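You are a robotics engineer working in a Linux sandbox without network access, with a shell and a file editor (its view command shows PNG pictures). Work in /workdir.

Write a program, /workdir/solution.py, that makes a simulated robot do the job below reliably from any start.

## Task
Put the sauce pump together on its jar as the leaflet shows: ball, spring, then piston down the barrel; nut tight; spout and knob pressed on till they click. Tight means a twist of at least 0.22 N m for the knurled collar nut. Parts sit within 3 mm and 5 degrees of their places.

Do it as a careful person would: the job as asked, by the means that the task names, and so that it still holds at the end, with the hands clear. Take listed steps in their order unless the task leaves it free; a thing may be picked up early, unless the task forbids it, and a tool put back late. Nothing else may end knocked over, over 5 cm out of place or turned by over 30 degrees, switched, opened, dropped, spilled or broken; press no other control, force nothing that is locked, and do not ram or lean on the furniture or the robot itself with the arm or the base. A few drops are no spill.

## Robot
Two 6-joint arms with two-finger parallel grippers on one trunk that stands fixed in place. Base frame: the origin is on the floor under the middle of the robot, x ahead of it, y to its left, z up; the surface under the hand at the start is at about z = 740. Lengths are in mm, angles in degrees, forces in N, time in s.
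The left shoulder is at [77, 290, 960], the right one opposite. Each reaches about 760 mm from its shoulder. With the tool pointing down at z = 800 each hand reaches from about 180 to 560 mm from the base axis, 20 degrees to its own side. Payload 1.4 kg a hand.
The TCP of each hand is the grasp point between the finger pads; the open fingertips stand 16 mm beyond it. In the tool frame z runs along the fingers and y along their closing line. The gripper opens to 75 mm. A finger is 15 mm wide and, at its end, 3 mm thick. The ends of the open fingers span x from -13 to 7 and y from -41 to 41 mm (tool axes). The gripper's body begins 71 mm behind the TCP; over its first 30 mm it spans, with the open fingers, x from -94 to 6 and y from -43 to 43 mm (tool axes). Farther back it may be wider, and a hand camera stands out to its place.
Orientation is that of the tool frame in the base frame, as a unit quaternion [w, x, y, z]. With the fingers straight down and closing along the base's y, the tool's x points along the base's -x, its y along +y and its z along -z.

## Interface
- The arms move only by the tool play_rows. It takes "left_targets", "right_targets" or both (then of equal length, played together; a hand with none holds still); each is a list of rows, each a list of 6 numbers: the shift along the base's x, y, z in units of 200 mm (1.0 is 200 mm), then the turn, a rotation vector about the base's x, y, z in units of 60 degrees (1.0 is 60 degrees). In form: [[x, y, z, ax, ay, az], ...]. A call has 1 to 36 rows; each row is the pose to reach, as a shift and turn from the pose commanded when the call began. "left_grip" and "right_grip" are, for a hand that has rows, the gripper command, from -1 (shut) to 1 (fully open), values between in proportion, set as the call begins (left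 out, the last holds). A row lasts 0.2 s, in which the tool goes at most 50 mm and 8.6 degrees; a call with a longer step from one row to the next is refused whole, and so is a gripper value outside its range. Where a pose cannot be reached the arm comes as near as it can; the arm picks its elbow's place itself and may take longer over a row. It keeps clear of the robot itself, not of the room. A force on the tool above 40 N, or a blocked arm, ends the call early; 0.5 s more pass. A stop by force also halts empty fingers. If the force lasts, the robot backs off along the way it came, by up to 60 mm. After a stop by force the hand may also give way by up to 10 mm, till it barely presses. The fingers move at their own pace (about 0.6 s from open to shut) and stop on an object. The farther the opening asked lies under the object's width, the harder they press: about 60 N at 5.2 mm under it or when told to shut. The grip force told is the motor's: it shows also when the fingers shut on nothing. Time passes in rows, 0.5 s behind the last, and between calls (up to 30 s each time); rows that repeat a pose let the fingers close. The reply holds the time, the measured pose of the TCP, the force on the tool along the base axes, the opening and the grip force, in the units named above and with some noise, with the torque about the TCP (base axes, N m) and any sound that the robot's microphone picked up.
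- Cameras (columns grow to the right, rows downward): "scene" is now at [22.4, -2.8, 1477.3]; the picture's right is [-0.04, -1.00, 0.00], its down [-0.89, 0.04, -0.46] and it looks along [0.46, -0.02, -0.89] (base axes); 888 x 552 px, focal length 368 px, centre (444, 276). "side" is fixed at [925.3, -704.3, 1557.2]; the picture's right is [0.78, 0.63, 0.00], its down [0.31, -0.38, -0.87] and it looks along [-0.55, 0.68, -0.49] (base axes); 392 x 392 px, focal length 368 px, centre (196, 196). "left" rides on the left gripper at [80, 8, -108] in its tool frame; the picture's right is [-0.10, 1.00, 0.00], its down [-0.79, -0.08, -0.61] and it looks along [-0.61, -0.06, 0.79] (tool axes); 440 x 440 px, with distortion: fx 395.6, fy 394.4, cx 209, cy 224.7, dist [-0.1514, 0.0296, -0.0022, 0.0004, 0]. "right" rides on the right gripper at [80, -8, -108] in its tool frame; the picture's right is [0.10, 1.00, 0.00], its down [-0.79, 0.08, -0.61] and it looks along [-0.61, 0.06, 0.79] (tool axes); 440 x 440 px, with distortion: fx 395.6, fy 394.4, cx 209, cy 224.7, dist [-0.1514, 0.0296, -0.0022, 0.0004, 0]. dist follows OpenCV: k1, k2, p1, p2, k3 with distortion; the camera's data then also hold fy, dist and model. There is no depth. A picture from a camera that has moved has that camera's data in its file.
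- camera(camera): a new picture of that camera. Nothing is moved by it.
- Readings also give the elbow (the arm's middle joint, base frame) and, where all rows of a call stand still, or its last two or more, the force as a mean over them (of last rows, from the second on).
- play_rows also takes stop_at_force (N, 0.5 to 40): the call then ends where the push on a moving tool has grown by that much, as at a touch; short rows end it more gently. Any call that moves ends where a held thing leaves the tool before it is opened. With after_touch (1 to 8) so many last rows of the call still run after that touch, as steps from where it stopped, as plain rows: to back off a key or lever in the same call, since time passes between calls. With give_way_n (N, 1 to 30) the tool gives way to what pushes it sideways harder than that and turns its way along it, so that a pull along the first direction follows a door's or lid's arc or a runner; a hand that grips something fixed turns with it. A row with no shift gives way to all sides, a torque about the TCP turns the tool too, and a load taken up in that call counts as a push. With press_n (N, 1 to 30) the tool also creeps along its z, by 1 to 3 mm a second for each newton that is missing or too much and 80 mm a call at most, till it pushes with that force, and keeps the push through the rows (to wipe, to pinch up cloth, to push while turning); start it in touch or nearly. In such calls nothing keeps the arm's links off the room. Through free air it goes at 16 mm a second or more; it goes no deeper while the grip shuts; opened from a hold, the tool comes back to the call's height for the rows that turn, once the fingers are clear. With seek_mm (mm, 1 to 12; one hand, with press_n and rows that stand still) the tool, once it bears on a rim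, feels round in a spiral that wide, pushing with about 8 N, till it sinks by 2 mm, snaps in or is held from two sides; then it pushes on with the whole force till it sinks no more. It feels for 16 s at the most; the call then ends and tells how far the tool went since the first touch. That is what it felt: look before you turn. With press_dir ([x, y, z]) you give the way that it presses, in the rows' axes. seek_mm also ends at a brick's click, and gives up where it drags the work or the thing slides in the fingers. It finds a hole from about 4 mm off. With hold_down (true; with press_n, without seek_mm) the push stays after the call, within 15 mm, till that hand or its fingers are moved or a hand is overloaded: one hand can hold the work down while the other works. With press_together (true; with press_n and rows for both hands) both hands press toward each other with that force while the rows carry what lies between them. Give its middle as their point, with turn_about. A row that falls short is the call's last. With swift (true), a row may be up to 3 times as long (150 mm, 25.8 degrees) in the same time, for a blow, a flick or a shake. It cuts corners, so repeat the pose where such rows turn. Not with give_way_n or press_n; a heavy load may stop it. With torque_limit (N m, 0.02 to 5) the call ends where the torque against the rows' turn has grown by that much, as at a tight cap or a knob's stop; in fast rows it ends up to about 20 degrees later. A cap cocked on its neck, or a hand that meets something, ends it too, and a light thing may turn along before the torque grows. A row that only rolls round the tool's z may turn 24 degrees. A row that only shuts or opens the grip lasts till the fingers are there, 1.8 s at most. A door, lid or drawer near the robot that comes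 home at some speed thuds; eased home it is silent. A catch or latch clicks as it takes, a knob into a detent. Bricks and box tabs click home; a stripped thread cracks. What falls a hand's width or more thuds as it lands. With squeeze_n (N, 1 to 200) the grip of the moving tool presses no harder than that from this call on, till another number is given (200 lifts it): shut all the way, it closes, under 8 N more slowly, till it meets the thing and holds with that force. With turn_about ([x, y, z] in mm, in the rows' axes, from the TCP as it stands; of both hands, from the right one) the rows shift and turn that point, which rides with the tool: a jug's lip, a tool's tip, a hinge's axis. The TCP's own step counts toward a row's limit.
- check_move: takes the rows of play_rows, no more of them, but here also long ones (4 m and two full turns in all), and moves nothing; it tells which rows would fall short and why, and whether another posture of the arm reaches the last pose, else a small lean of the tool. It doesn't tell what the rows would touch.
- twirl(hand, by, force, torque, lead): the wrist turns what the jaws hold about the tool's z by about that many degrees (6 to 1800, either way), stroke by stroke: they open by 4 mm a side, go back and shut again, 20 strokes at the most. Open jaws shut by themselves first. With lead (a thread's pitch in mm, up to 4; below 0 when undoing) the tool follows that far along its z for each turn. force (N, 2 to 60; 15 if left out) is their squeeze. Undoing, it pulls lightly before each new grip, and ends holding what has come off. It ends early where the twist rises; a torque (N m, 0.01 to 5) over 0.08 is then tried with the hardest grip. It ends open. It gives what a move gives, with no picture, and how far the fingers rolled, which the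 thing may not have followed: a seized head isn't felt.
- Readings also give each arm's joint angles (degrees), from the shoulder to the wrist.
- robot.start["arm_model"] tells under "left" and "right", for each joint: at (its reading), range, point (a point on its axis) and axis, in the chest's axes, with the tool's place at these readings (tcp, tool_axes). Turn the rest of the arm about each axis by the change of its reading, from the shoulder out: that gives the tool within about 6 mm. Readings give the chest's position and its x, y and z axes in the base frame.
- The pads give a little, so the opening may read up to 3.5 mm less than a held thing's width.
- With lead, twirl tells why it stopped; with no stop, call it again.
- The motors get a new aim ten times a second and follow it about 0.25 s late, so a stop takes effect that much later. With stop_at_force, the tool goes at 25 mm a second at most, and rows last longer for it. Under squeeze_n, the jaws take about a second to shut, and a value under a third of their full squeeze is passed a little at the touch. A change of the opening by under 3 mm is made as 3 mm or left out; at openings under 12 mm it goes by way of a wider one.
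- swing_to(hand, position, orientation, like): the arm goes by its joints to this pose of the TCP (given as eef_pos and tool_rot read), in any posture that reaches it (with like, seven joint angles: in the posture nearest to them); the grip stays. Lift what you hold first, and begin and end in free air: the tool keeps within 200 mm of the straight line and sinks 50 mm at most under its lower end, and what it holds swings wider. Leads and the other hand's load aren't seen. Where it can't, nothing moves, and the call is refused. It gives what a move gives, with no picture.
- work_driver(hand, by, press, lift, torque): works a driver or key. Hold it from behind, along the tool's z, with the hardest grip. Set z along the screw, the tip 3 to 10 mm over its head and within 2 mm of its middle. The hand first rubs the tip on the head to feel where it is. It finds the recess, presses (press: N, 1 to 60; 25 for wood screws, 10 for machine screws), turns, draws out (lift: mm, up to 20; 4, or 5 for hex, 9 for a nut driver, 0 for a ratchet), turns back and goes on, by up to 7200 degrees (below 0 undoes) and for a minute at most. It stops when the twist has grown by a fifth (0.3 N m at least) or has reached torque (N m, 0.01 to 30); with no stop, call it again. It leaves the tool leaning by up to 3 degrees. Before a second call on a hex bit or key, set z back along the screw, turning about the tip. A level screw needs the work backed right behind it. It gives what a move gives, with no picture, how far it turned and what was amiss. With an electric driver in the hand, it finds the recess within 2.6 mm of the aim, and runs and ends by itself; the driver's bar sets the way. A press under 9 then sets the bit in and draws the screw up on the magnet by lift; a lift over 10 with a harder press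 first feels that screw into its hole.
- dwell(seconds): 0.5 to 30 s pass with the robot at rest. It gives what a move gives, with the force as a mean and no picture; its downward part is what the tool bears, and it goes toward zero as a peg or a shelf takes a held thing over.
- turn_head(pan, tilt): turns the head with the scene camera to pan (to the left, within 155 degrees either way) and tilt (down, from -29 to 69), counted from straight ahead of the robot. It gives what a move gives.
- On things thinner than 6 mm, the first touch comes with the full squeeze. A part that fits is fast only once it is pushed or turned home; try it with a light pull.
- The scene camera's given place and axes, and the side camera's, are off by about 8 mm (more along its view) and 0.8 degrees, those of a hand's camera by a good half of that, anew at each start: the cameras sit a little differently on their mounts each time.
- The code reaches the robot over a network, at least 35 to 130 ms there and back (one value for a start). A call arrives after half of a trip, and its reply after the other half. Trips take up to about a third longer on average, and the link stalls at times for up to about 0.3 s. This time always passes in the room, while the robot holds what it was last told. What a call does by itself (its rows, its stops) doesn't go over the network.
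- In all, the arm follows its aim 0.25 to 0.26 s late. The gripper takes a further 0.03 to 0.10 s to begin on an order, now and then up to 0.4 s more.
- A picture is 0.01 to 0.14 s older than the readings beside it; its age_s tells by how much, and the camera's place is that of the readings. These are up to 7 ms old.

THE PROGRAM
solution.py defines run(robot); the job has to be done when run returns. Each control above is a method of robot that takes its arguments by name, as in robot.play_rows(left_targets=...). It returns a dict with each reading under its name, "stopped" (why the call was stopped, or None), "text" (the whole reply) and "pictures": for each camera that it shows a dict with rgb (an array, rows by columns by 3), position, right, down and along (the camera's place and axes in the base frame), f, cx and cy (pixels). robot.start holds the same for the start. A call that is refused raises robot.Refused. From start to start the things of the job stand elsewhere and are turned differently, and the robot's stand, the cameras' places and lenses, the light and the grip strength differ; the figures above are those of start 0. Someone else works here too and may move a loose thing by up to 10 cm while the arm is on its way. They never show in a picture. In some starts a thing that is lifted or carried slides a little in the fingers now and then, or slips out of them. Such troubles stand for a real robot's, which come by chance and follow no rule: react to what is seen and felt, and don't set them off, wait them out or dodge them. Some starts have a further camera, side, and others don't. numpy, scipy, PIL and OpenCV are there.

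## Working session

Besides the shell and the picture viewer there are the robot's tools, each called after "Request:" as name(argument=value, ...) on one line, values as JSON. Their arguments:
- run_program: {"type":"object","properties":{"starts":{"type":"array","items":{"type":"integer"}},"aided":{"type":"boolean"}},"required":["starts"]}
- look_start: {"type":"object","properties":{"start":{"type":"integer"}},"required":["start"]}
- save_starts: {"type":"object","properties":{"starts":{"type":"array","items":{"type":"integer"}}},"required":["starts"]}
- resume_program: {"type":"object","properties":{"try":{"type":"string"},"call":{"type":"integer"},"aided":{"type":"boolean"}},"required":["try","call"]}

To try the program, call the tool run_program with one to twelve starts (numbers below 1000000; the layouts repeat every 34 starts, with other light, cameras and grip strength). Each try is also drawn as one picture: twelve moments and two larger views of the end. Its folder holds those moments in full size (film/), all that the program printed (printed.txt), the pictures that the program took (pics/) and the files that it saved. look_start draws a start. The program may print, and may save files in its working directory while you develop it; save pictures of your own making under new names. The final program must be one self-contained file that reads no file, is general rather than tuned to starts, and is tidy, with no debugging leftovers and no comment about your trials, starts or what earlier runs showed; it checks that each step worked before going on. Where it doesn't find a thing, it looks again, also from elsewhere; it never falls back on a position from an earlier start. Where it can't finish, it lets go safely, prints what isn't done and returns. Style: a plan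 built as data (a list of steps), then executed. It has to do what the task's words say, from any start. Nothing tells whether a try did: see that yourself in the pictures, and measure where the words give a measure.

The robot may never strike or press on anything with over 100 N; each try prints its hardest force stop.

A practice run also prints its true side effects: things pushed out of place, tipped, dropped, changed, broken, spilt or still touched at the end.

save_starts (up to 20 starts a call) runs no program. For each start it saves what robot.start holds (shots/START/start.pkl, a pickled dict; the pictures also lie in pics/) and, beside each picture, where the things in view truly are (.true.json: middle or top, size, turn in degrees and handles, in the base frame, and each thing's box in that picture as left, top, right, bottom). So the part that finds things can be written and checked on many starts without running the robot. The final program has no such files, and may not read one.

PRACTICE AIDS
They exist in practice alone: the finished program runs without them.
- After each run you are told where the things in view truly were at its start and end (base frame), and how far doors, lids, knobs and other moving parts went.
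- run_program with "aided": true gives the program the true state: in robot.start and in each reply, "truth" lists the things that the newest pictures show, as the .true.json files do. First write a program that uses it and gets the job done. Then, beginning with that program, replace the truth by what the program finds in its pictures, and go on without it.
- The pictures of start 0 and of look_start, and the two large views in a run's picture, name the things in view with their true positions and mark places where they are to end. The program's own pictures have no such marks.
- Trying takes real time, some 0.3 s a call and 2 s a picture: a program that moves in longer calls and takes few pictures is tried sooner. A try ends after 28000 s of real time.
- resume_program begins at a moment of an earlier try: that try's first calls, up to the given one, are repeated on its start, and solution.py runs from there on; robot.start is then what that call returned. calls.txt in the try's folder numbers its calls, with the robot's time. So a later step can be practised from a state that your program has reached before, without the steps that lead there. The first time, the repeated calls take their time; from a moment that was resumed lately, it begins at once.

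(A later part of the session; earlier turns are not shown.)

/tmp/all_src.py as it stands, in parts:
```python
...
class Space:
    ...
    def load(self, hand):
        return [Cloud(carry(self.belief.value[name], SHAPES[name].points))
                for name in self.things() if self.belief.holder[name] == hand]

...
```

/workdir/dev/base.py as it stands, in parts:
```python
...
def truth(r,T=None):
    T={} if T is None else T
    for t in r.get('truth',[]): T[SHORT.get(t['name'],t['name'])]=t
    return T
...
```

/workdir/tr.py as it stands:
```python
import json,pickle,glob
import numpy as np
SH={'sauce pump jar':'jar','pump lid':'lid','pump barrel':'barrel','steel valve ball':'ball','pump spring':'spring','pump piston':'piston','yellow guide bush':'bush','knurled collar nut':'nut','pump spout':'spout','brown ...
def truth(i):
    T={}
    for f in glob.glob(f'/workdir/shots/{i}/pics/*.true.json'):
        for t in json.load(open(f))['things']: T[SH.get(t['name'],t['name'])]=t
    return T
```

```bash
cd /workdir; cat src/f_rig.py src/g_space.py dev/lib.py dev/ekf1.py
```

```text
# ---------------------------------------------------------------- moving the arms

ROW_UNITS = np.array([200.0] * 3 + [60.0] * 3)
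# Shaking the joints by this much, ever less, frees them from their friction.
SHAKE = 0.85 * np.array([1, 1, -1, 1, 1, 1])
OTHER = {"left": "right", "right": "left"}


def paced(hand, path, speed):
    """Rows along a path of motor angles, at most speed mm each, gentle at both ends."""
    dense = np.vstack([np.linspace(a, b, 16, endpoint=False) for a, b in zip(path, path[1:])] + [path[-1]])
    T = forward(hand, dense)
    steps = difference(T[1:], T[:-1])
    cost = np.max([norm(steps[:, :3]), 5.8 * norm(steps[:, 3:]), 4.0 * np.abs(np.diff(dense, axis=0)).max(1)], 0)
    run = np.r_[0, np.cumsum(cost + 1e-6)]
    count = int(run[-1] / speed + 2.5) if run[-1] > speed / 2 else 1
    pace = np.minimum(np.minimum(np.arange(count) + 1, count - np.arange(count)), 3)
    marks = np.cumsum(pace) / pace.sum() * run[-1]
    return np.stack([np.interp(marks, run, column) for column in dense.T], -1)


class Rig:
    """The robot's controls, with the poses last commanded and the estimate kept up to date."""

    def __init__(self, robot):
        self.robot, self.reply = robot, dict(robot.start)
        self.belief = Belief(robot.start)
        self.aim = {hand: reading_pose(robot.start, hand) for hand in BASES}

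    def gap(self, hand):
        return float(self.reply[hand + "_finger_gap"])

    def force(self, hand):
        return np.array(self.reply[hand + "_ft_force"], float)

    def commanded(self, hand):
        return solve(hand, self.aim[hand])[0]

    def take(self, reply):
        self.reply.update(reply)
        for hand in BASES:
            self.belief.follow(hand, reading_pose(reply, hand))

    def rest_here(self, hand):
        self.aim[hand] = reading_pose(self.reply, hand)

    def rows(self, hand, motors):
        return {hand + "_targets": (difference(forward(hand, motors), self.aim[hand]) / ROW_UNITS).tolist()}

    def allows(self, hand, motors):
        """Whether the robot's own check passes these rows."""
        for part in np.array_split(np.asarray(motors), len(motors) // 36 + 1):
            if "fall short" in self.robot.check_move(**self.rows(hand, part))["text"]:
                return False
        return True

    def play(self, hand, motors, grip=None, **options):
        """Plays rows of motor angles. Returns why they ended early, or None."""
        if grip is not None:
            options[hand + "_grip"] = float(np.clip(2 * grip / OPEN - 1, -1, 1))
        for first in range(0, len(motors), 20):
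            part = np.asarray(motors[first:first + 20])
            reply = self.robot.play_rows(**self.rows(hand, part), **options)
            self.take(reply)
            stop = reply["stopped"] or ("out of reach" if "out of reach" in reply["text"] else None)
            if stop:
                self.rest_here(hand)
                return stop
            self.aim[hand] = forward(hand, part[-1])
        return None

    def go(self, hand, path, speed=42, hold=1, **options):
        """Follows a path of motor angles, and fails if it is stopped."""
        rows = paced(hand, [self.commanded(hand), *path], speed)
        stop = self.play(hand, [*rows] + [rows[-1]] * hold, **options)
        if stop:
            raise Failed(f"the {hand} arm was stopped: {stop}")

    def line(self, hand, T, start=None):
        """Motor angles along the straight way to the tool pose T."""
        start = self.belief.arm_at(hand, self.commanded(hand))[2] if start is None else start
        delta = difference(T, start)
        shares = np.linspace(0, 1, int(norm(delta[:3]) / 12) + 2)[1:]
        motors, room = self.belief.motors_for(hand, np.array([nudged(start, t * delta) for t in shares]))
        if room.min() < -1:
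            raise Failed(f"the {hand} arm does not reach")
        return motors

    def shake(self, hand, motors, count=9):
        sizes = np.linspace(1, 0, count) * (-1) ** np.arange(count)
        return [motors + size * SHAKE for size in [*sizes, 0]]

    def settle(self, hand, T, within=0.6):
        """Brings the tool, in free air, exactly to T."""
        for _ in range(4):
            rows = paced(hand, [self.commanded(hand), *self.line(hand, T)], 25)
            stop = self.play(hand, [*rows[:-1], *self.shake(hand, rows[-1])])
            if stop:
                raise Failed(f"the {hand} arm was stopped: {stop}")
            self.belief.links[hand] = self.belief.motors[hand]
            miss = difference(self.belief.tool(hand), T)
            if norm(miss[:3]) < 6:
                self.rest_here(hand)
            if norm(miss[:3]) < within and norm(miss[3:]) < 0.6:
                return

    def set_gap(self, hand, gap, squeeze=None):
        options = {} if squeeze is None else {"squeeze_n": squeeze}
        self.play(hand, [self.commanded(hand)], grip=gap, **options)


# ---------------------------------------------------------------- free space

ROOMY = 25.0  # clearances are not measured beyond this


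def cloud_clearance(clouds, T, obstacles):
    """For each tool pose, the least distance of the clouds from the obstacles."""
    best = np.full(len(T), ROOMY)
    centres, radii = np.array([c.centre for c in clouds]), np.array([c.radius for c in clouds])
    for shape, X, extra in obstacles:
        relative = inverse(X) @ T
        bounds = shape.distance(carry(relative, centres)) - radii - extra
        for cloud, bound in zip(clouds, bounds.T):
            some = np.flatnonzero((bound < best) & (best > -3))
            if len(some):
                d = shape.distance(carry(relative[some], cloud.points)).min(1) - cloud.padding - extra
                best[some] = np.minimum(best[some], d)
    return best


class Space:
    """Tells where an arm can be, and finds its ways."""

    def __init__(self, rig):
        self.rig, self.belief = rig, rig.belief
        self.random = np.random.RandomState(1)

    def things(self):
        return [name for name in SHAPES if name in self.belief.value]

    def obstacles(self, hand=None, without=()):
        """The room as (shape, pose, extra distance to keep), less what the hand holds."""
        found = [(TABLE, pose(), 0.0)]
        for name in self.things():
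            if name not in without and (hand is None or self.belief.holder[name] != hand):
                found.append((SHAPES[name], self.belief.where(name), 12.0 * (name == "leaflet")))
        return found

    def arm_obstacles(self, hand, motors=None):
        points, _, T = self.belief.arm_at(hand, self.belief.links[hand] if motors is None else motors)
        return [(Boxes(gripper_pieces(self.rig.gap(hand))), T, 12.0),
                (Balls(link_balls(points), LINKS[:, 3]), pose(), 12.0)]

    def load(self, hand):
        return [Cloud(carry(self.belief.value[name], SHAPES[name].points))
                for name in self.things() if self.belief.holder[name] == hand]

    def clearance(self, hand, motors, clouds, obstacles):
        """For motor angles, the least distance of the arm and its clouds from anything."""
        points, _, T = self.belief.arm_at(hand, motors)
        best = cloud_clearance(clouds, T, obstacles)
        balls = link_balls(points)[:, 6:]
        for shape, X, extra in obstacles:
            best = np.minimum(best, (shape.distance(carry(inverse(X), balls)) - LINKS[6:, 3]).min(1) - extra)
        # The robot judges its distance from itself by its readings.
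        points, _, T = chain(hand, motors)
        own = Boxes(gripper_pieces(OPEN)[4:]).distance(carry(inverse(T), link_balls(points)))
        own = np.minimum((own - LINKS[:, 3])[:, :FAR_FROM_HAND].min(1),
                         cloud_clearance(clouds, T, [(TRUNK, pose(), 0.0)]))
        return np.where(own < 1, np.minimum(best, own - 1), np.minimum(best, own + 12))

    def route(self, hand, goal, margin=14.0):
        """A path of motor angles to the goal that keeps clear of everything, or None."""
        start = self.rig.commanded(hand)
        clouds = gripper_clouds(self.rig.gap(hand)) + self.load(hand)
        obstacles = self.obstacles(hand) + self.arm_obstacles(OTHER[hand])
        ends = np.array([start, goal])
        at_ends = self.clearance(hand, ends, clouds, obstacles)
        places = self.belief.arm_at(hand, ends)[2]

        def free(a, b):
            count = int(max(np.abs(b - a) @ [0.8, 0.8, 0.6, 0.4, 0.4, 0.2], 3))
            motors = np.linspace(a, b, count)[1:]
            for some in (motors[::5], motors):
                away = norm(forward(hand, some)[:, None, :3, 3] - forward(hand, ends)[:, :3, 3])
                need = np.minimum(margin, np.min(at_ends - 1.5 + 0.15 * away, 1))
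                if (self.clearance(hand, some, clouds, obstacles) < need).any():
                    return False
            return True

        def way_out(motors, T):
            """The end itself, then poses above and behind it that are reached freely."""
            yield motors
            back = -T[:3, 2]
            for offset in (50 * UP, 50 * back, 110 * UP, 110 * unit(back + UP), 170 * unit(back + UP)):
                q, room = self.belief.motors_for(hand, shifted(T, offset))
                if room > 1 and free(motors, q):
                    yield q

        if free(start, goal):
            return [goal]
        outs, ins = list(way_out(start, places[0])), list(way_out(goal, places[1]))
        pairs = sorted(itertools.product(range(len(outs)), range(len(ins))), key=sum)
        for i, j in pairs[1:]:
            if free(outs[i], ins[j]):
                return [outs[i], ins[j], goal]
        for tries in range(160):
            a, b = outs[self.random.randint(len(outs))], ins[self.random.randint(len(ins))]
            lift = self.random.uniform(0, 1) * np.array([0, -25, -10, 10, 0, 0])
            wander = self.random.randn(6) * np.array([15, 10, 15, 15, 5, 25]) * min(1.5, 0.3 + tries / 50)
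            via = [c + lift + wander for c in ((a + 0.2 * (b - a), b + 0.2 * (a - b)) if tries % 2 else [(a + b) / 2])]
            if room_of(np.array(via)).min() > 2 and all(map(free, [a, *via], [*via, b])):
                return [a, *via, b, goal]
        return None

    def travel(self, hand, goal, **options):
        """Moves an arm to the motor angles by a free way."""
        for margin in (14.0, 22.0, 6.0):
            path = self.route(hand, goal, margin)
            if path and self.rig.allows(hand, paced(hand, [self.rig.commanded(hand), *path], 42)):
                for leg in path:
                    if np.abs(leg - self.rig.commanded(hand)).max() > 0.05:
                        self.rig.go(hand, [leg], hold=int(leg is goal), **options)
                return
        raise Failed(f"no free way for the {hand} arm")


import glob,pickle,sys,time
sys.path.insert(0,'/workdir')
_src=''.join(open(f).read() for f in sorted(glob.glob('/workdir/src/*.py')))
open('/tmp/all_src.py','w').write(_src)
exec(compile(_src,'/tmp/all_src.py','exec'))
from tr import truth
from montage import mont
np.set_printoptions(precision=2,suppress=True,linewidth=170)
def tpose(n,t):
    """pose of an upright thing from truth"""
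    c=np.array(t['centre'],float); y=t['yaw']
    if n=='spout':
        R=about(2,y-90.); return pose(R,[*(c-R@[42,0,0])[:2],760])
    if n=='board': return pose(about(2,y+90.),[c[0],c[1],750])
    if n=='leaflet':
        R=about(2,y+90.); return pose(R,[*(c-R@[95,0,0])[:2],740])
    return pose(about(2,y-90. if n in('jar','lid') else 0.),[c[0],c[1],t['foot_top_z'][0]])
def overlay(pic,items,scale=3,crop=None,gamma=.75):
    im=cv2.resize((255*(pic.rgb/255)**gamma).astype(np.uint8),None,fx=scale,fy=scale,interpolation=cv2.INTER_CUBIC)
    b=cv2.resize((pic.clear<9e3).astype(np.uint8),None,fx=scale,fy=scale,interpolation=cv2.INTER_NEAREST); im[(b>0)&(cv2.erode(b,np.ones((3,3)))==0)]=(0,255,255)
    for view,col in items:
        if len(view.rows)==0: continue
        P_,uv,_=view.lines(view.T)
        for u in uv[pic.shows(uv,P_[:,2])]: cv2.circle(im,tuple(np.rint((u+.5)*scale-.5).astype(int).tolist()),1,col,-1)
    if crop is not None:
        (u,v),r=crop; im=cv2.getRectSubPix(im,(int(2*r*scale),)*2,((u+.5)*scale,(v+.5)*scale))
    return im if pic.camera=='scene' else np.ascontiguousarray(im[::-1,::-1])
exec(open('dev/lib.py').read())
def replay(run,b=None,verbose=True,keep=None):
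    st,log=pickle.load(open(run+'/log.pkl','rb')); idx,T=pickle.load(open(run+'/idx.pkl','rb'))
    s=int(run.split('start')[1]); T={**T,**truth(s)}
    first=b is None
    if first:
        b=Belief(st)
        b.place('board',tpose('board',T['board']),spread_of(1,.05,.01,.5))
        B=b.where('board')
        for n,X in FIXTURES.items(): b.place(n,B@X,spread_of(.2,.1,.05,.2),'board')
        for n in T:
            if n in SHAPES and n not in('board','leaflet'): b.place(n,tpose(n,T[n]),spread_of(1,1 if n in('ball','spout') else .1,1 if n=='spout' else .05,1))
    names=[n for n in SHAPES if n in b.value]
    gain={}; gap={h:75 for h in BASES}; out=[]
    for i,(name,args,r) in enumerate(log):
        if name=='play_rows':
            for h in BASES: gap[h]=r[h+'_finger_gap']; b.follow(h,reading_pose(r,h))
        if name!='camera': continue
        h=args['camera']
        if h not in BASES: continue
        d=r['pictures'][h]; pic=Picture(h,d,gain.get(h)); gain[h]=pic.gain
        b.follow(h,camera_pose(d)@inverse(b.nominal_mount[h]))
        if gap[h]>10 and (i<25 or i%5==0):
            X,H=b.relative(h+' fingers',h); f=fit_shape(pic,Fingers(gap[h]),X,H@b.P@H.T+FIT_NOISE)
            if verbose: print(i,h,'fingers %.2f %.2f %.1f'%(f.matched,f.colour,f.surprise))
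            if f.matched>.6: b.update(H,difference(f.T,X),f.information,FIT_NOISE)
        for p in gripper_pieces(gap[h])[:6]: pic.block(carry(inverse(b.value[h]),p),3)
        if 2<i<11 or 13<i<23: continue
        msg=[]
        for n in ['lid','jar','barrel','nut','bush','ring','spout','piston','knob','ball','peg','spring','board','tee','stand']:
            X,H=b.relative(n,h)
            c=place_of(X,SHAPES[n].middle)
            if n!='board' and (c[2]<40 or c[2]>420 or norm(c[:2])>c[2]*.75+SHAPES[n].radius*.5): continue
            others=[(SHAPES[m],b.relative(m,h)[0]) for m in names if m!=n and m!='board']
            v=View(pic,SHAPES[n],X,others)
            if len(v.rows)<10 or v.share()<(.3 if n!='board' else .1): continue
            f=fit_shape(pic,SHAPES[n],X,H@b.P@H.T+FIT_NOISE,others)
            if f is None: continue
            ok=f.matched>.55 and f.surprise<30 and n not in('ball',)
            if ok: b.update(H,difference(f.T,X),f.information,FIT_NOISE)
            msg.append('%s%s %.2f/%.2f/%.0f'%('' if ok else '!',n,f.matched,f.colour,f.surprise))
            out.append((i,n,pic,f,X,others))
        if verbose: print(i,h,' '.join(msg))
    if verbose:
        for h in BASES: print(h,[b.value[h,k] for k in('offset','base')],difference(b.value[h],b.nominal_mount[h]))
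        B=b.where('board')
        for n in names:
            print(n,difference(b.where(n),tpose(n,T[n])) if n in T else (inverse(B)@b.where(n))[:3,3],np.sqrt(np.diag(b.P)[b.span(n)]))
    return b,out
if __name__=='__main__':
    t=time.time(); b,out=replay(sys.argv[1]); print(time.time()-t)
```

View /workdir/start0/pics/000_scene.png

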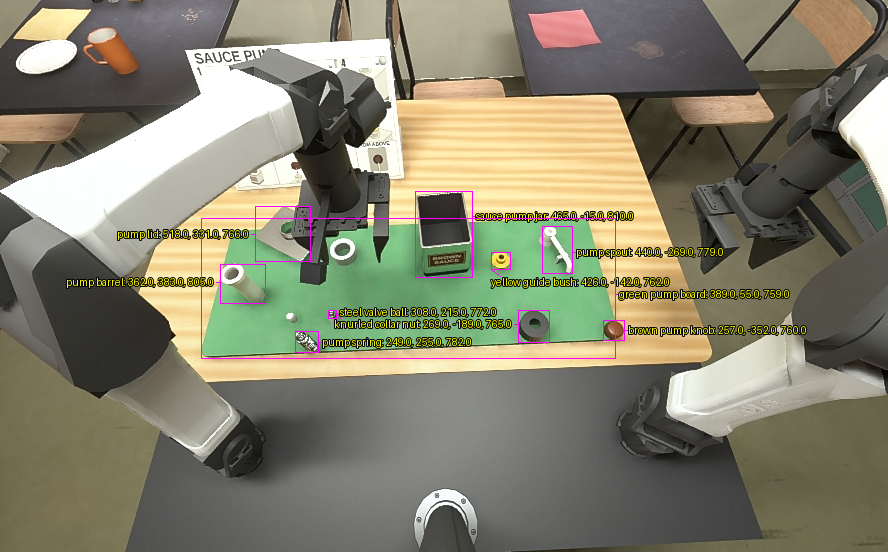

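```bash
cd /workdir; cat tr.py montage.py; python3 -c "
from tr import truth
for s in (0,1,2):
    T=truth(s)
    print(s)
    for n,t in T.items(): print('  ',n,t['centre'],t['size'],t['yaw'],t.get('tilt'),t['foot_top_z'])
"; cat dev/base.py | head -60
```

```text
import json,pickle,glob
import numpy as np
SH={'sauce pump jar':'jar','pump lid':'lid','pump barrel':'barrel','steel valve ball':'ball','pump spring':'spring','pump piston':'piston','yellow guide bush':'bush','knurled collar nut':'nut','pump spout':'spout','brown pump knob':'knob','green pump board':'board','sauce pump leaflet':'leaflet'}
def truth(i):
    T={}
    for f in glob.glob(f'/workdir/shots/{i}/pics/*.true.json'):
        for t in json.load(open(f))['things']: T[SH.get(t['name'],t['name'])]=t
    return T
import sys
from PIL import Image, ImageDraw
def mont(files, out, cols, scale=1.0, crop=None, labels=None):
    ims=[]
    for i,f in enumerate(files):
        im=Image.open(f).convert('RGB') if isinstance(f,str) else Image.fromarray(f)
        if crop: im=im.crop(crop)
        if scale!=1: im=im.resize((int(im.width*scale),int(im.height*scale)),Image.LANCZOS)
        d=ImageDraw.Draw(im); d.text((3,3),str(labels[i]) if labels else (f[-28:] if isinstance(f,str) else str(i)),fill=(255,255,0))
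        ims.append(im)
    w=max(i.width for i in ims);h=max(i.height for i in ims)
    rows=(len(ims)+cols-1)//cols
    M=Image.new('RGB',(w*cols,h*rows))
    for k,im in enumerate(ims): M.paste(im,((k%cols)*w,(k//cols)*h))
    M.save(out)
0
   jar [465.0, -15.0, 810.0] [100.0, 130.0, 120.0] -85.0 0 [750.0, 870.0]
   lid [518.0, 331.0, 766.0] [104.0, 134.0, 32.0] 149.0 0 [750.0, 782.0]
   barrel [362.0, 383.0, 805.0] [42.0, 42.0, 110.0] 107.0 0 [750.0, 860.0]
   ball [308.0, 215.0, 772.0] [15.0, 15.0, 15.0] -90.0 0 [765.0, 780.0]
   spring [249.0, 255.0, 782.0] [23.0, 22.0, 64.0] 58.0 0 [750.0, 814.0]
   piston [512.0, 127.0, 793.0] [24.0, 24.0, 87.0] 74.0 0 [750.0, 837.0]
   bush [426.0, -142.0, 762.0] [41.0, 41.0, 24.0] 41.0 0 [750.0, 774.0]
   nut [269.0, -189.0, 765.0] [56.0, 56.0, 31.0] -61.0 0 [750.0, 781.0]
   spout [440.0, -269.0, 779.0] [26.0, 110.0, 40.0] -70.0 0 [758.0, 799.0]
   knob [257.0, -352.0, 760.0] [36.0, 36.0, 20.0] -46.0 0 [750.0, 770.0]
   board [389.0, 55.0, 759.0] [840.0, 300.0, 38.0] -90.0 0 [740.0, 778.0]
1
   jar [494.0, 118.0, 810.0] [100.0, 130.0, 120.0] -20.0 0 [750.0, 870.0]
   lid [382.0, 474.0, 766.0] [104.0, 134.0, 32.0] 40.0 0 [750.0, 782.0]
   barrel [531.0, 254.0, 805.0] [42.0, 42.0, 110.0] -53.0 0 [750.0, 860.0]
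   ball [309.0, 260.0, 772.0] [15.0, 15.0, 15.0] -87.0 0 [765.0, 780.0]
   spring [280.0, 64.0, 782.0] [23.0, 22.0, 64.0] 38.0 0 [750.0, 814.0]
   piston [371.0, 225.0, 793.0] [24.0, 24.0, 87.0] -99.0 0 [750.0, 837.0]
   bush [278.0, -59.0, 762.0] [41.0, 41.0, 24.0] 31.0 0 [750.0, 774.0]
   nut [291.0, -289.0, 765.0] [56.0, 56.0, 31.0] 108.0 0 [750.0, 781.0]
   spout [462.0, -218.0, 779.0] [26.0, 110.0, 40.0] -67.0 0 [758.0, 799.0]
   knob [510.0, -284.0, 760.0] [36.0, 36.0, 20.0] -28.0 0 [750.0, 770.0]
   board [397.0, 104.0, 759.0] [840.0, 300.0, 38.0] -87.0 0 [740.0, 778.0]
2
   jar [298.0, 121.0, 810.0] [100.0, 130.0, 120.0] -17.0 0 [750.0, 870.0]
   lid [478.0, 456.0, 766.0] [104.0, 134.0, 32.0] -99.0 0 [750.0, 782.0]
   barrel [220.0, 304.0, 805.0] [42.0, 42.0, 110.0] -90.0 0 [750.0, 860.0]
   ball [278.0, 283.0, 772.0] [15.0, 15.0, 15.0] -87.0 0 [765.0, 780.0]
   spring [328.0, 328.0, 782.0] [23.0, 22.0, 64.0] -166.0 0 [750.0, 814.0]
   piston [373.0, -1.0, 793.0] [24.0, 24.0, 87.0] 114.0 0 [750.0, 837.0]
   bush [475.0, 149.0, 762.0] [41.0, 41.0, 24.0] 178.0 0 [750.0, 774.0]
   nut [257.0, -120.0, 765.0] [56.0, 56.0, 31.0] 65.0 0 [750.0, 781.0]
   spout [431.0, -195.0, 779.0] [26.0, 110.0, 40.0] -67.0 0 [758.0, 799.0]
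   knob [335.0, -111.0, 760.0] [36.0, 36.0, 20.0] -151.0 0 [750.0, 770.0]
   board [365.0, 127.0, 759.0] [840.0, 300.0, 38.0] -87.0 0 [740.0, 778.0]
   leaflet [718.0, 399.0, 873.0] [420.0, 193.0, 265.0] -77.0 0 [740.0, 1005.0]
import numpy as np, cv2, pickle, time
from scipy.spatial.transform import Rotation as Rot
np.set_printoptions(precision=2,suppress=True,linewidth=170)
DOWN=np.array([[-1.,0,0],[0,1,0],[0,0,-1]])
def rv(v): return Rot.from_rotvec(np.radians(np.asarray(v,float))).as_matrix()
def tov(R): return np.degrees(Rot.from_matrix(R).as_rotvec())
def q2R(q): return Rot.from_quat([q[1],q[2],q[3],q[0]]).as_matrix()
def R2q(R):
    q=Rot.from_matrix(R).as_quat(); return [float(q[3]),float(q[0]),float(q[1]),float(q[2])]
class B:
    def __init__(s,robot):
        s.robot=robot; s.r=robot.start; s.log=[]; s.n=0
        s.cmd={h:s.pose(h) for h in('left','right')}
    def pose(s,h): return np.array(s.r[h+'_eef_pos'],float),q2R(s.r[h+'_tool_rot'])
    def call(s,name,**k):
        t=time.time(); r=getattr(s.robot,name)(**k)
        if name not in('check_move',):
            s.r={**s.r,**r}
        s.log.append((name,k,r)); s.dt=time.time()-t
        return r
    def go(s,h,p,R=None,step=40,astep=8,hold=0,grip=None,**k):
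        p0,R0=s.cmd[h]; p=np.array(p,float); R=R0 if R is None else R
        d=p-p0; w=tov(R@R0.T)
        n=int(max(1,np.ceil(np.linalg.norm(d)/step),np.ceil(np.linalg.norm(w)/astep)))
        rows=[list(d*i/n/200)+list(w*i/n/60) for i in range(1,n+1)]; rows+= [rows[-1]]*hold
        rows=[[float(x) for x in r] for r in rows]
        k[h+'_targets']=rows
        if grip is not None: k[h+'_grip']=grip
        r=s.call('play_rows',**k); s.cmd[h]=(p,R)
        return r
    def show(s,h,tag=''):
        p,R=s.pose(h); c,Rc=s.cmd[h]; r=s.r
        print(tag,'t',r['time_s'],'p',p,'err',p-c,'rot',tov(R@Rc.T),'F',r[h+'_ft_force'],'gap',r[h+'_finger_gap'],r[h+'_finger_force'],'q',r[h+'_joint angles'],r['stopped'],'%.1fs'%s.dt)
    def pic(s,c):
        r=s.call('camera',camera=c); return r['pictures'][c]
    def save(s,name='log.pkl'):
        pickle.dump((s.robot.start,s.log),open(name,'wb'))
class Kin:
    def __init__(s,start,h):
        m=start['arm_model'][h]; J=[0,1,3,4,5,6]
        s.at=np.array(m['at'])[J]; s.rng=np.array(m['range'])[J]
        A=np.array(start['chest axes']).T; o=np.array(start['chest position'])
        s.pt=np.array(m['point'])[J]@A.T+o; ax=np.array(m['axis'])[J]@A.T; s.ax=ax/np.linalg.norm(ax,axis=1)[:,None]
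        s.p0=A@np.array(m['tcp'])+o; u,_,v=np.linalg.svd(A@np.array(m['tool_axes']).T); s.R0=u@v
    def fk(s,q,jac=False):
        R=np.eye(3); t=np.zeros(3); ax=[];pt=[]
        for a,p,d in zip(s.ax,s.pt,np.radians(q-s.at)):
            ax.append(R@a); pt.append(R@p+t)
            M=cv2.Rodrigues(a*d)[0]; t=t+R@(p-M@p); R=R@M
        P=R@s.p0+t; R=R@s.R0
        if not jac: return P,R
        ax=np.array(ax); pt=np.array(pt)
        return P,R,np.vstack([np.cross(ax,P-pt).T*np.pi/180,ax.T])
    def ik(s,p,R,q=None):
        q=s.at.copy() if q is None else np.array(q,float)
        for i in range(60):
            P,Q,J=s.fk(q,True); e=np.r_[p-P,3*tov(R@Q.T)]
            if np.abs(e).max()<0.02: break
            J=J*np.array([1,1,1,3,3,3])[:,None]
            d=np.linalg.solve(J.T@J+0.02*np.eye(6),J.T@e); d*=min(1,20/np.abs(d).max())
```

```bash
cd /workdir; ls runs; cat dev/p7.py; head -c 3000 runs/011*/printed.txt | head -50
```

```text
003_start18
004_start3
005_start25
006_start18
006_start19
007_start28
008_start15
008_start2
009_start3
010_start18
011_start15
011_start2
import pickle
def run(robot):
    h='left'; r=robot.start; cmd=[reading_pose(r,h)]; log=[]
    def play(qs,tag):
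        Ts=forward(h,np.array(qs)); rows=difference(Ts,cmd[0])/np.r_[[200]*3,[60]*3]
        r=robot.play_rows(left_targets=rows.tolist()); cmd[0]=Ts[-1]
        q=solve(h,reading_pose(r,h))[0]
        log.append((tag,np.array(qs),q,r['left_ft_force'],r['left_moment'],r['time_s'],r['left_joint angles'])); return q
    q=solve(h,cmd[0])[0]; rng=np.random.RandomState(1)
    for p,lean in (([430,130,985],30),([330,330,920],15)):
        az=heading(np.array(p)-BASES[h]); q1=solve(h,pose(about(2,az)@about(1,-lean)@DOWN,p))[0]
        play([q+(q1-q)*t for t in np.r_[np.arange(1,13)/12,1,1]],'go'); q=q1
        for d in np.r_[np.arange(1,9),np.arange(7,-9,-1),np.arange(-7,1)]*.15:
            play([q+d*np.array([1,1,-1,1,1,1])],'loop')
        for k in range(8):
            play([q+rng.randn(6)*.7]*2,'plain')
        for k in range(8):
            c=q+rng.randn(6)*.7
            play([c+a*np.array([1,1,-1,1,1,1]) for a in np.linspace(.9,0,10)*(-1)**np.arange(10)],'dither')
        for k in range(6):
            c=q+rng.randn(6)*.7
            play([c+a*np.array([1,1,-1,1,1,1]) for a in np.repeat(np.linspace(.7,0,8)*(-1)**np.arange(8),2)],'dither2')
    pickle.dump(log,open('fr.pkl','wb'))
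==> runs/011_start15/printed.txt <==

==> runs/011_start2/printed.txt <==
```

```bash
cd /workdir; cat > /tmp/p.py <<'E'
import pickle,numpy as np,cv2
np.set_printoptions(precision=2,suppress=True,linewidth=170)
log=pickle.load(open('runs/011_start2/fr.pkl','rb'))
q0=None
for i,(tag,qs,q,F,M,t,ja) in enumerate(log[:34]):
    if tag=='go': q0=qs[-1]
    if i%2==0: print(tag,qs[-1]-q0,q-q0,F,M,t)
E
python3 /tmp/p.py
```

```text
go [0. 0. 0. 0. 0. 0.] [ 0.16  0.05  0.12  0.28 -0.18 -0.29] [-1.9, 0.9, -0.9] [-0.01, 0.03, 0.0] 3.4
loop [ 0.3  0.3 -0.3  0.3  0.3  0.3] [ 0.35  0.1   0.11  0.14 -0.16 -0.11] [-1.6, 0.3, -0.7] [0.01, 0.0, 0.0] 5.1
loop [ 0.6  0.6 -0.6  0.6  0.6  0.6] [ 0.56  0.3  -0.14  0.37  0.19  0.19] [-0.4, -1.4, -0.2] [0.03, -0.01, 0.0] 6.8
loop [ 0.9  0.9 -0.9  0.9  0.9  0.9] [ 0.72  0.36 -0.26  0.53  0.73  0.64] [-0.5, -0.3, -0.5] [0.02, 0.03, 0.0] 8.4
loop [ 1.2  1.2 -1.2  1.2  1.2  1.2] [ 0.89  0.63 -0.35  0.55  1.23  1.06] [-2.0, -0.6, -2.2] [0.0, -0.03, 0.0] 10.1
loop [ 0.9  0.9 -0.9  0.9  0.9  0.9] [ 0.88  0.68 -0.63  0.77  1.07  0.88] [2.8, -2.8, 1.5] [0.0, -0.03, -0.02] 11.8
loop [ 0.6  0.6 -0.6  0.6  0.6  0.6] [ 0.58  0.65 -0.63  0.78  0.99  0.71] [-1.1, 0.7, -1.0] [0.0, -0.04, 0.01] 13.5
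loop [ 0.3  0.3 -0.3  0.3  0.3  0.3] [ 0.33  0.58 -0.39  0.27  0.57  0.44] [-4.4, 2.2, -3.0] [-0.02, -0.07, 0.06] 15.3
loop [ 0.  0.  0.  0.  0. -0.] [ 0.03  0.47 -0.29  0.23  0.38  0.3 ] [1.7, -0.2, 0.7] [0.01, 0.03, -0.01] 16.9
loop [-0.3 -0.3  0.3 -0.3 -0.3 -0.3] [-0.25  0.09  0.03 -0.06 -0.21 -0.24] [6.3, -2.9, 2.2] [-0.02, 0.08, 0.03] 18.8
loop [-0.6 -0.6  0.6 -0.6 -0.6 -0.6] [-0.57 -0.23  0.51 -0.63 -0.3  -0.29] [0.8, -0.6, 0.6] [0.05, 0.02, 0.0] 20.5
loop [-0.9 -0.9  0.9 -0.9 -0.9 -0.9] [-0.83 -0.43  0.5  -0.51 -0.68 -0.68] [1.2, -0.3, 0.9] [0.0, -0.01, 0.02] 22.1
loop [-1.2 -1.2  1.2 -1.2 -1.2 -1.2] [-1.18 -0.98  1.21 -1.07 -0.98 -1.11] [2.6, -0.7, 2.2] [0.02, 0.04, -0.01] 23.8
loop [-0.9 -0.9  0.9 -0.9 -0.9 -0.9] [-0.89 -1.03  0.94 -0.71 -0.95 -1.15] [-2.5, 0.5, -1.2] [-0.01, -0.01, 0.02] 25.5
loop [-0.6 -0.6  0.6 -0.6 -0.6 -0.6] [-0.68 -0.98  0.95 -0.76 -0.86 -1.03] [-0.6, -0.5, 0.2] [0.02, 0.01, -0.01] 27.2
loop [-0.3 -0.3  0.3 -0.3 -0.3 -0.3] [-0.57 -0.55  0.49 -0.37 -0.29 -0.78] [-1.4, 0.3, -0.8] [-0.01, 0.03, -0.01] 28.9
loop [ 0.  0.  0.  0.  0. -0.] [-0.4  -0.26  0.09  0.01  0.01 -0.18] [-2.9, 2.9, -2.5] [-0.03, -0.05, -0.09] 30.5
```

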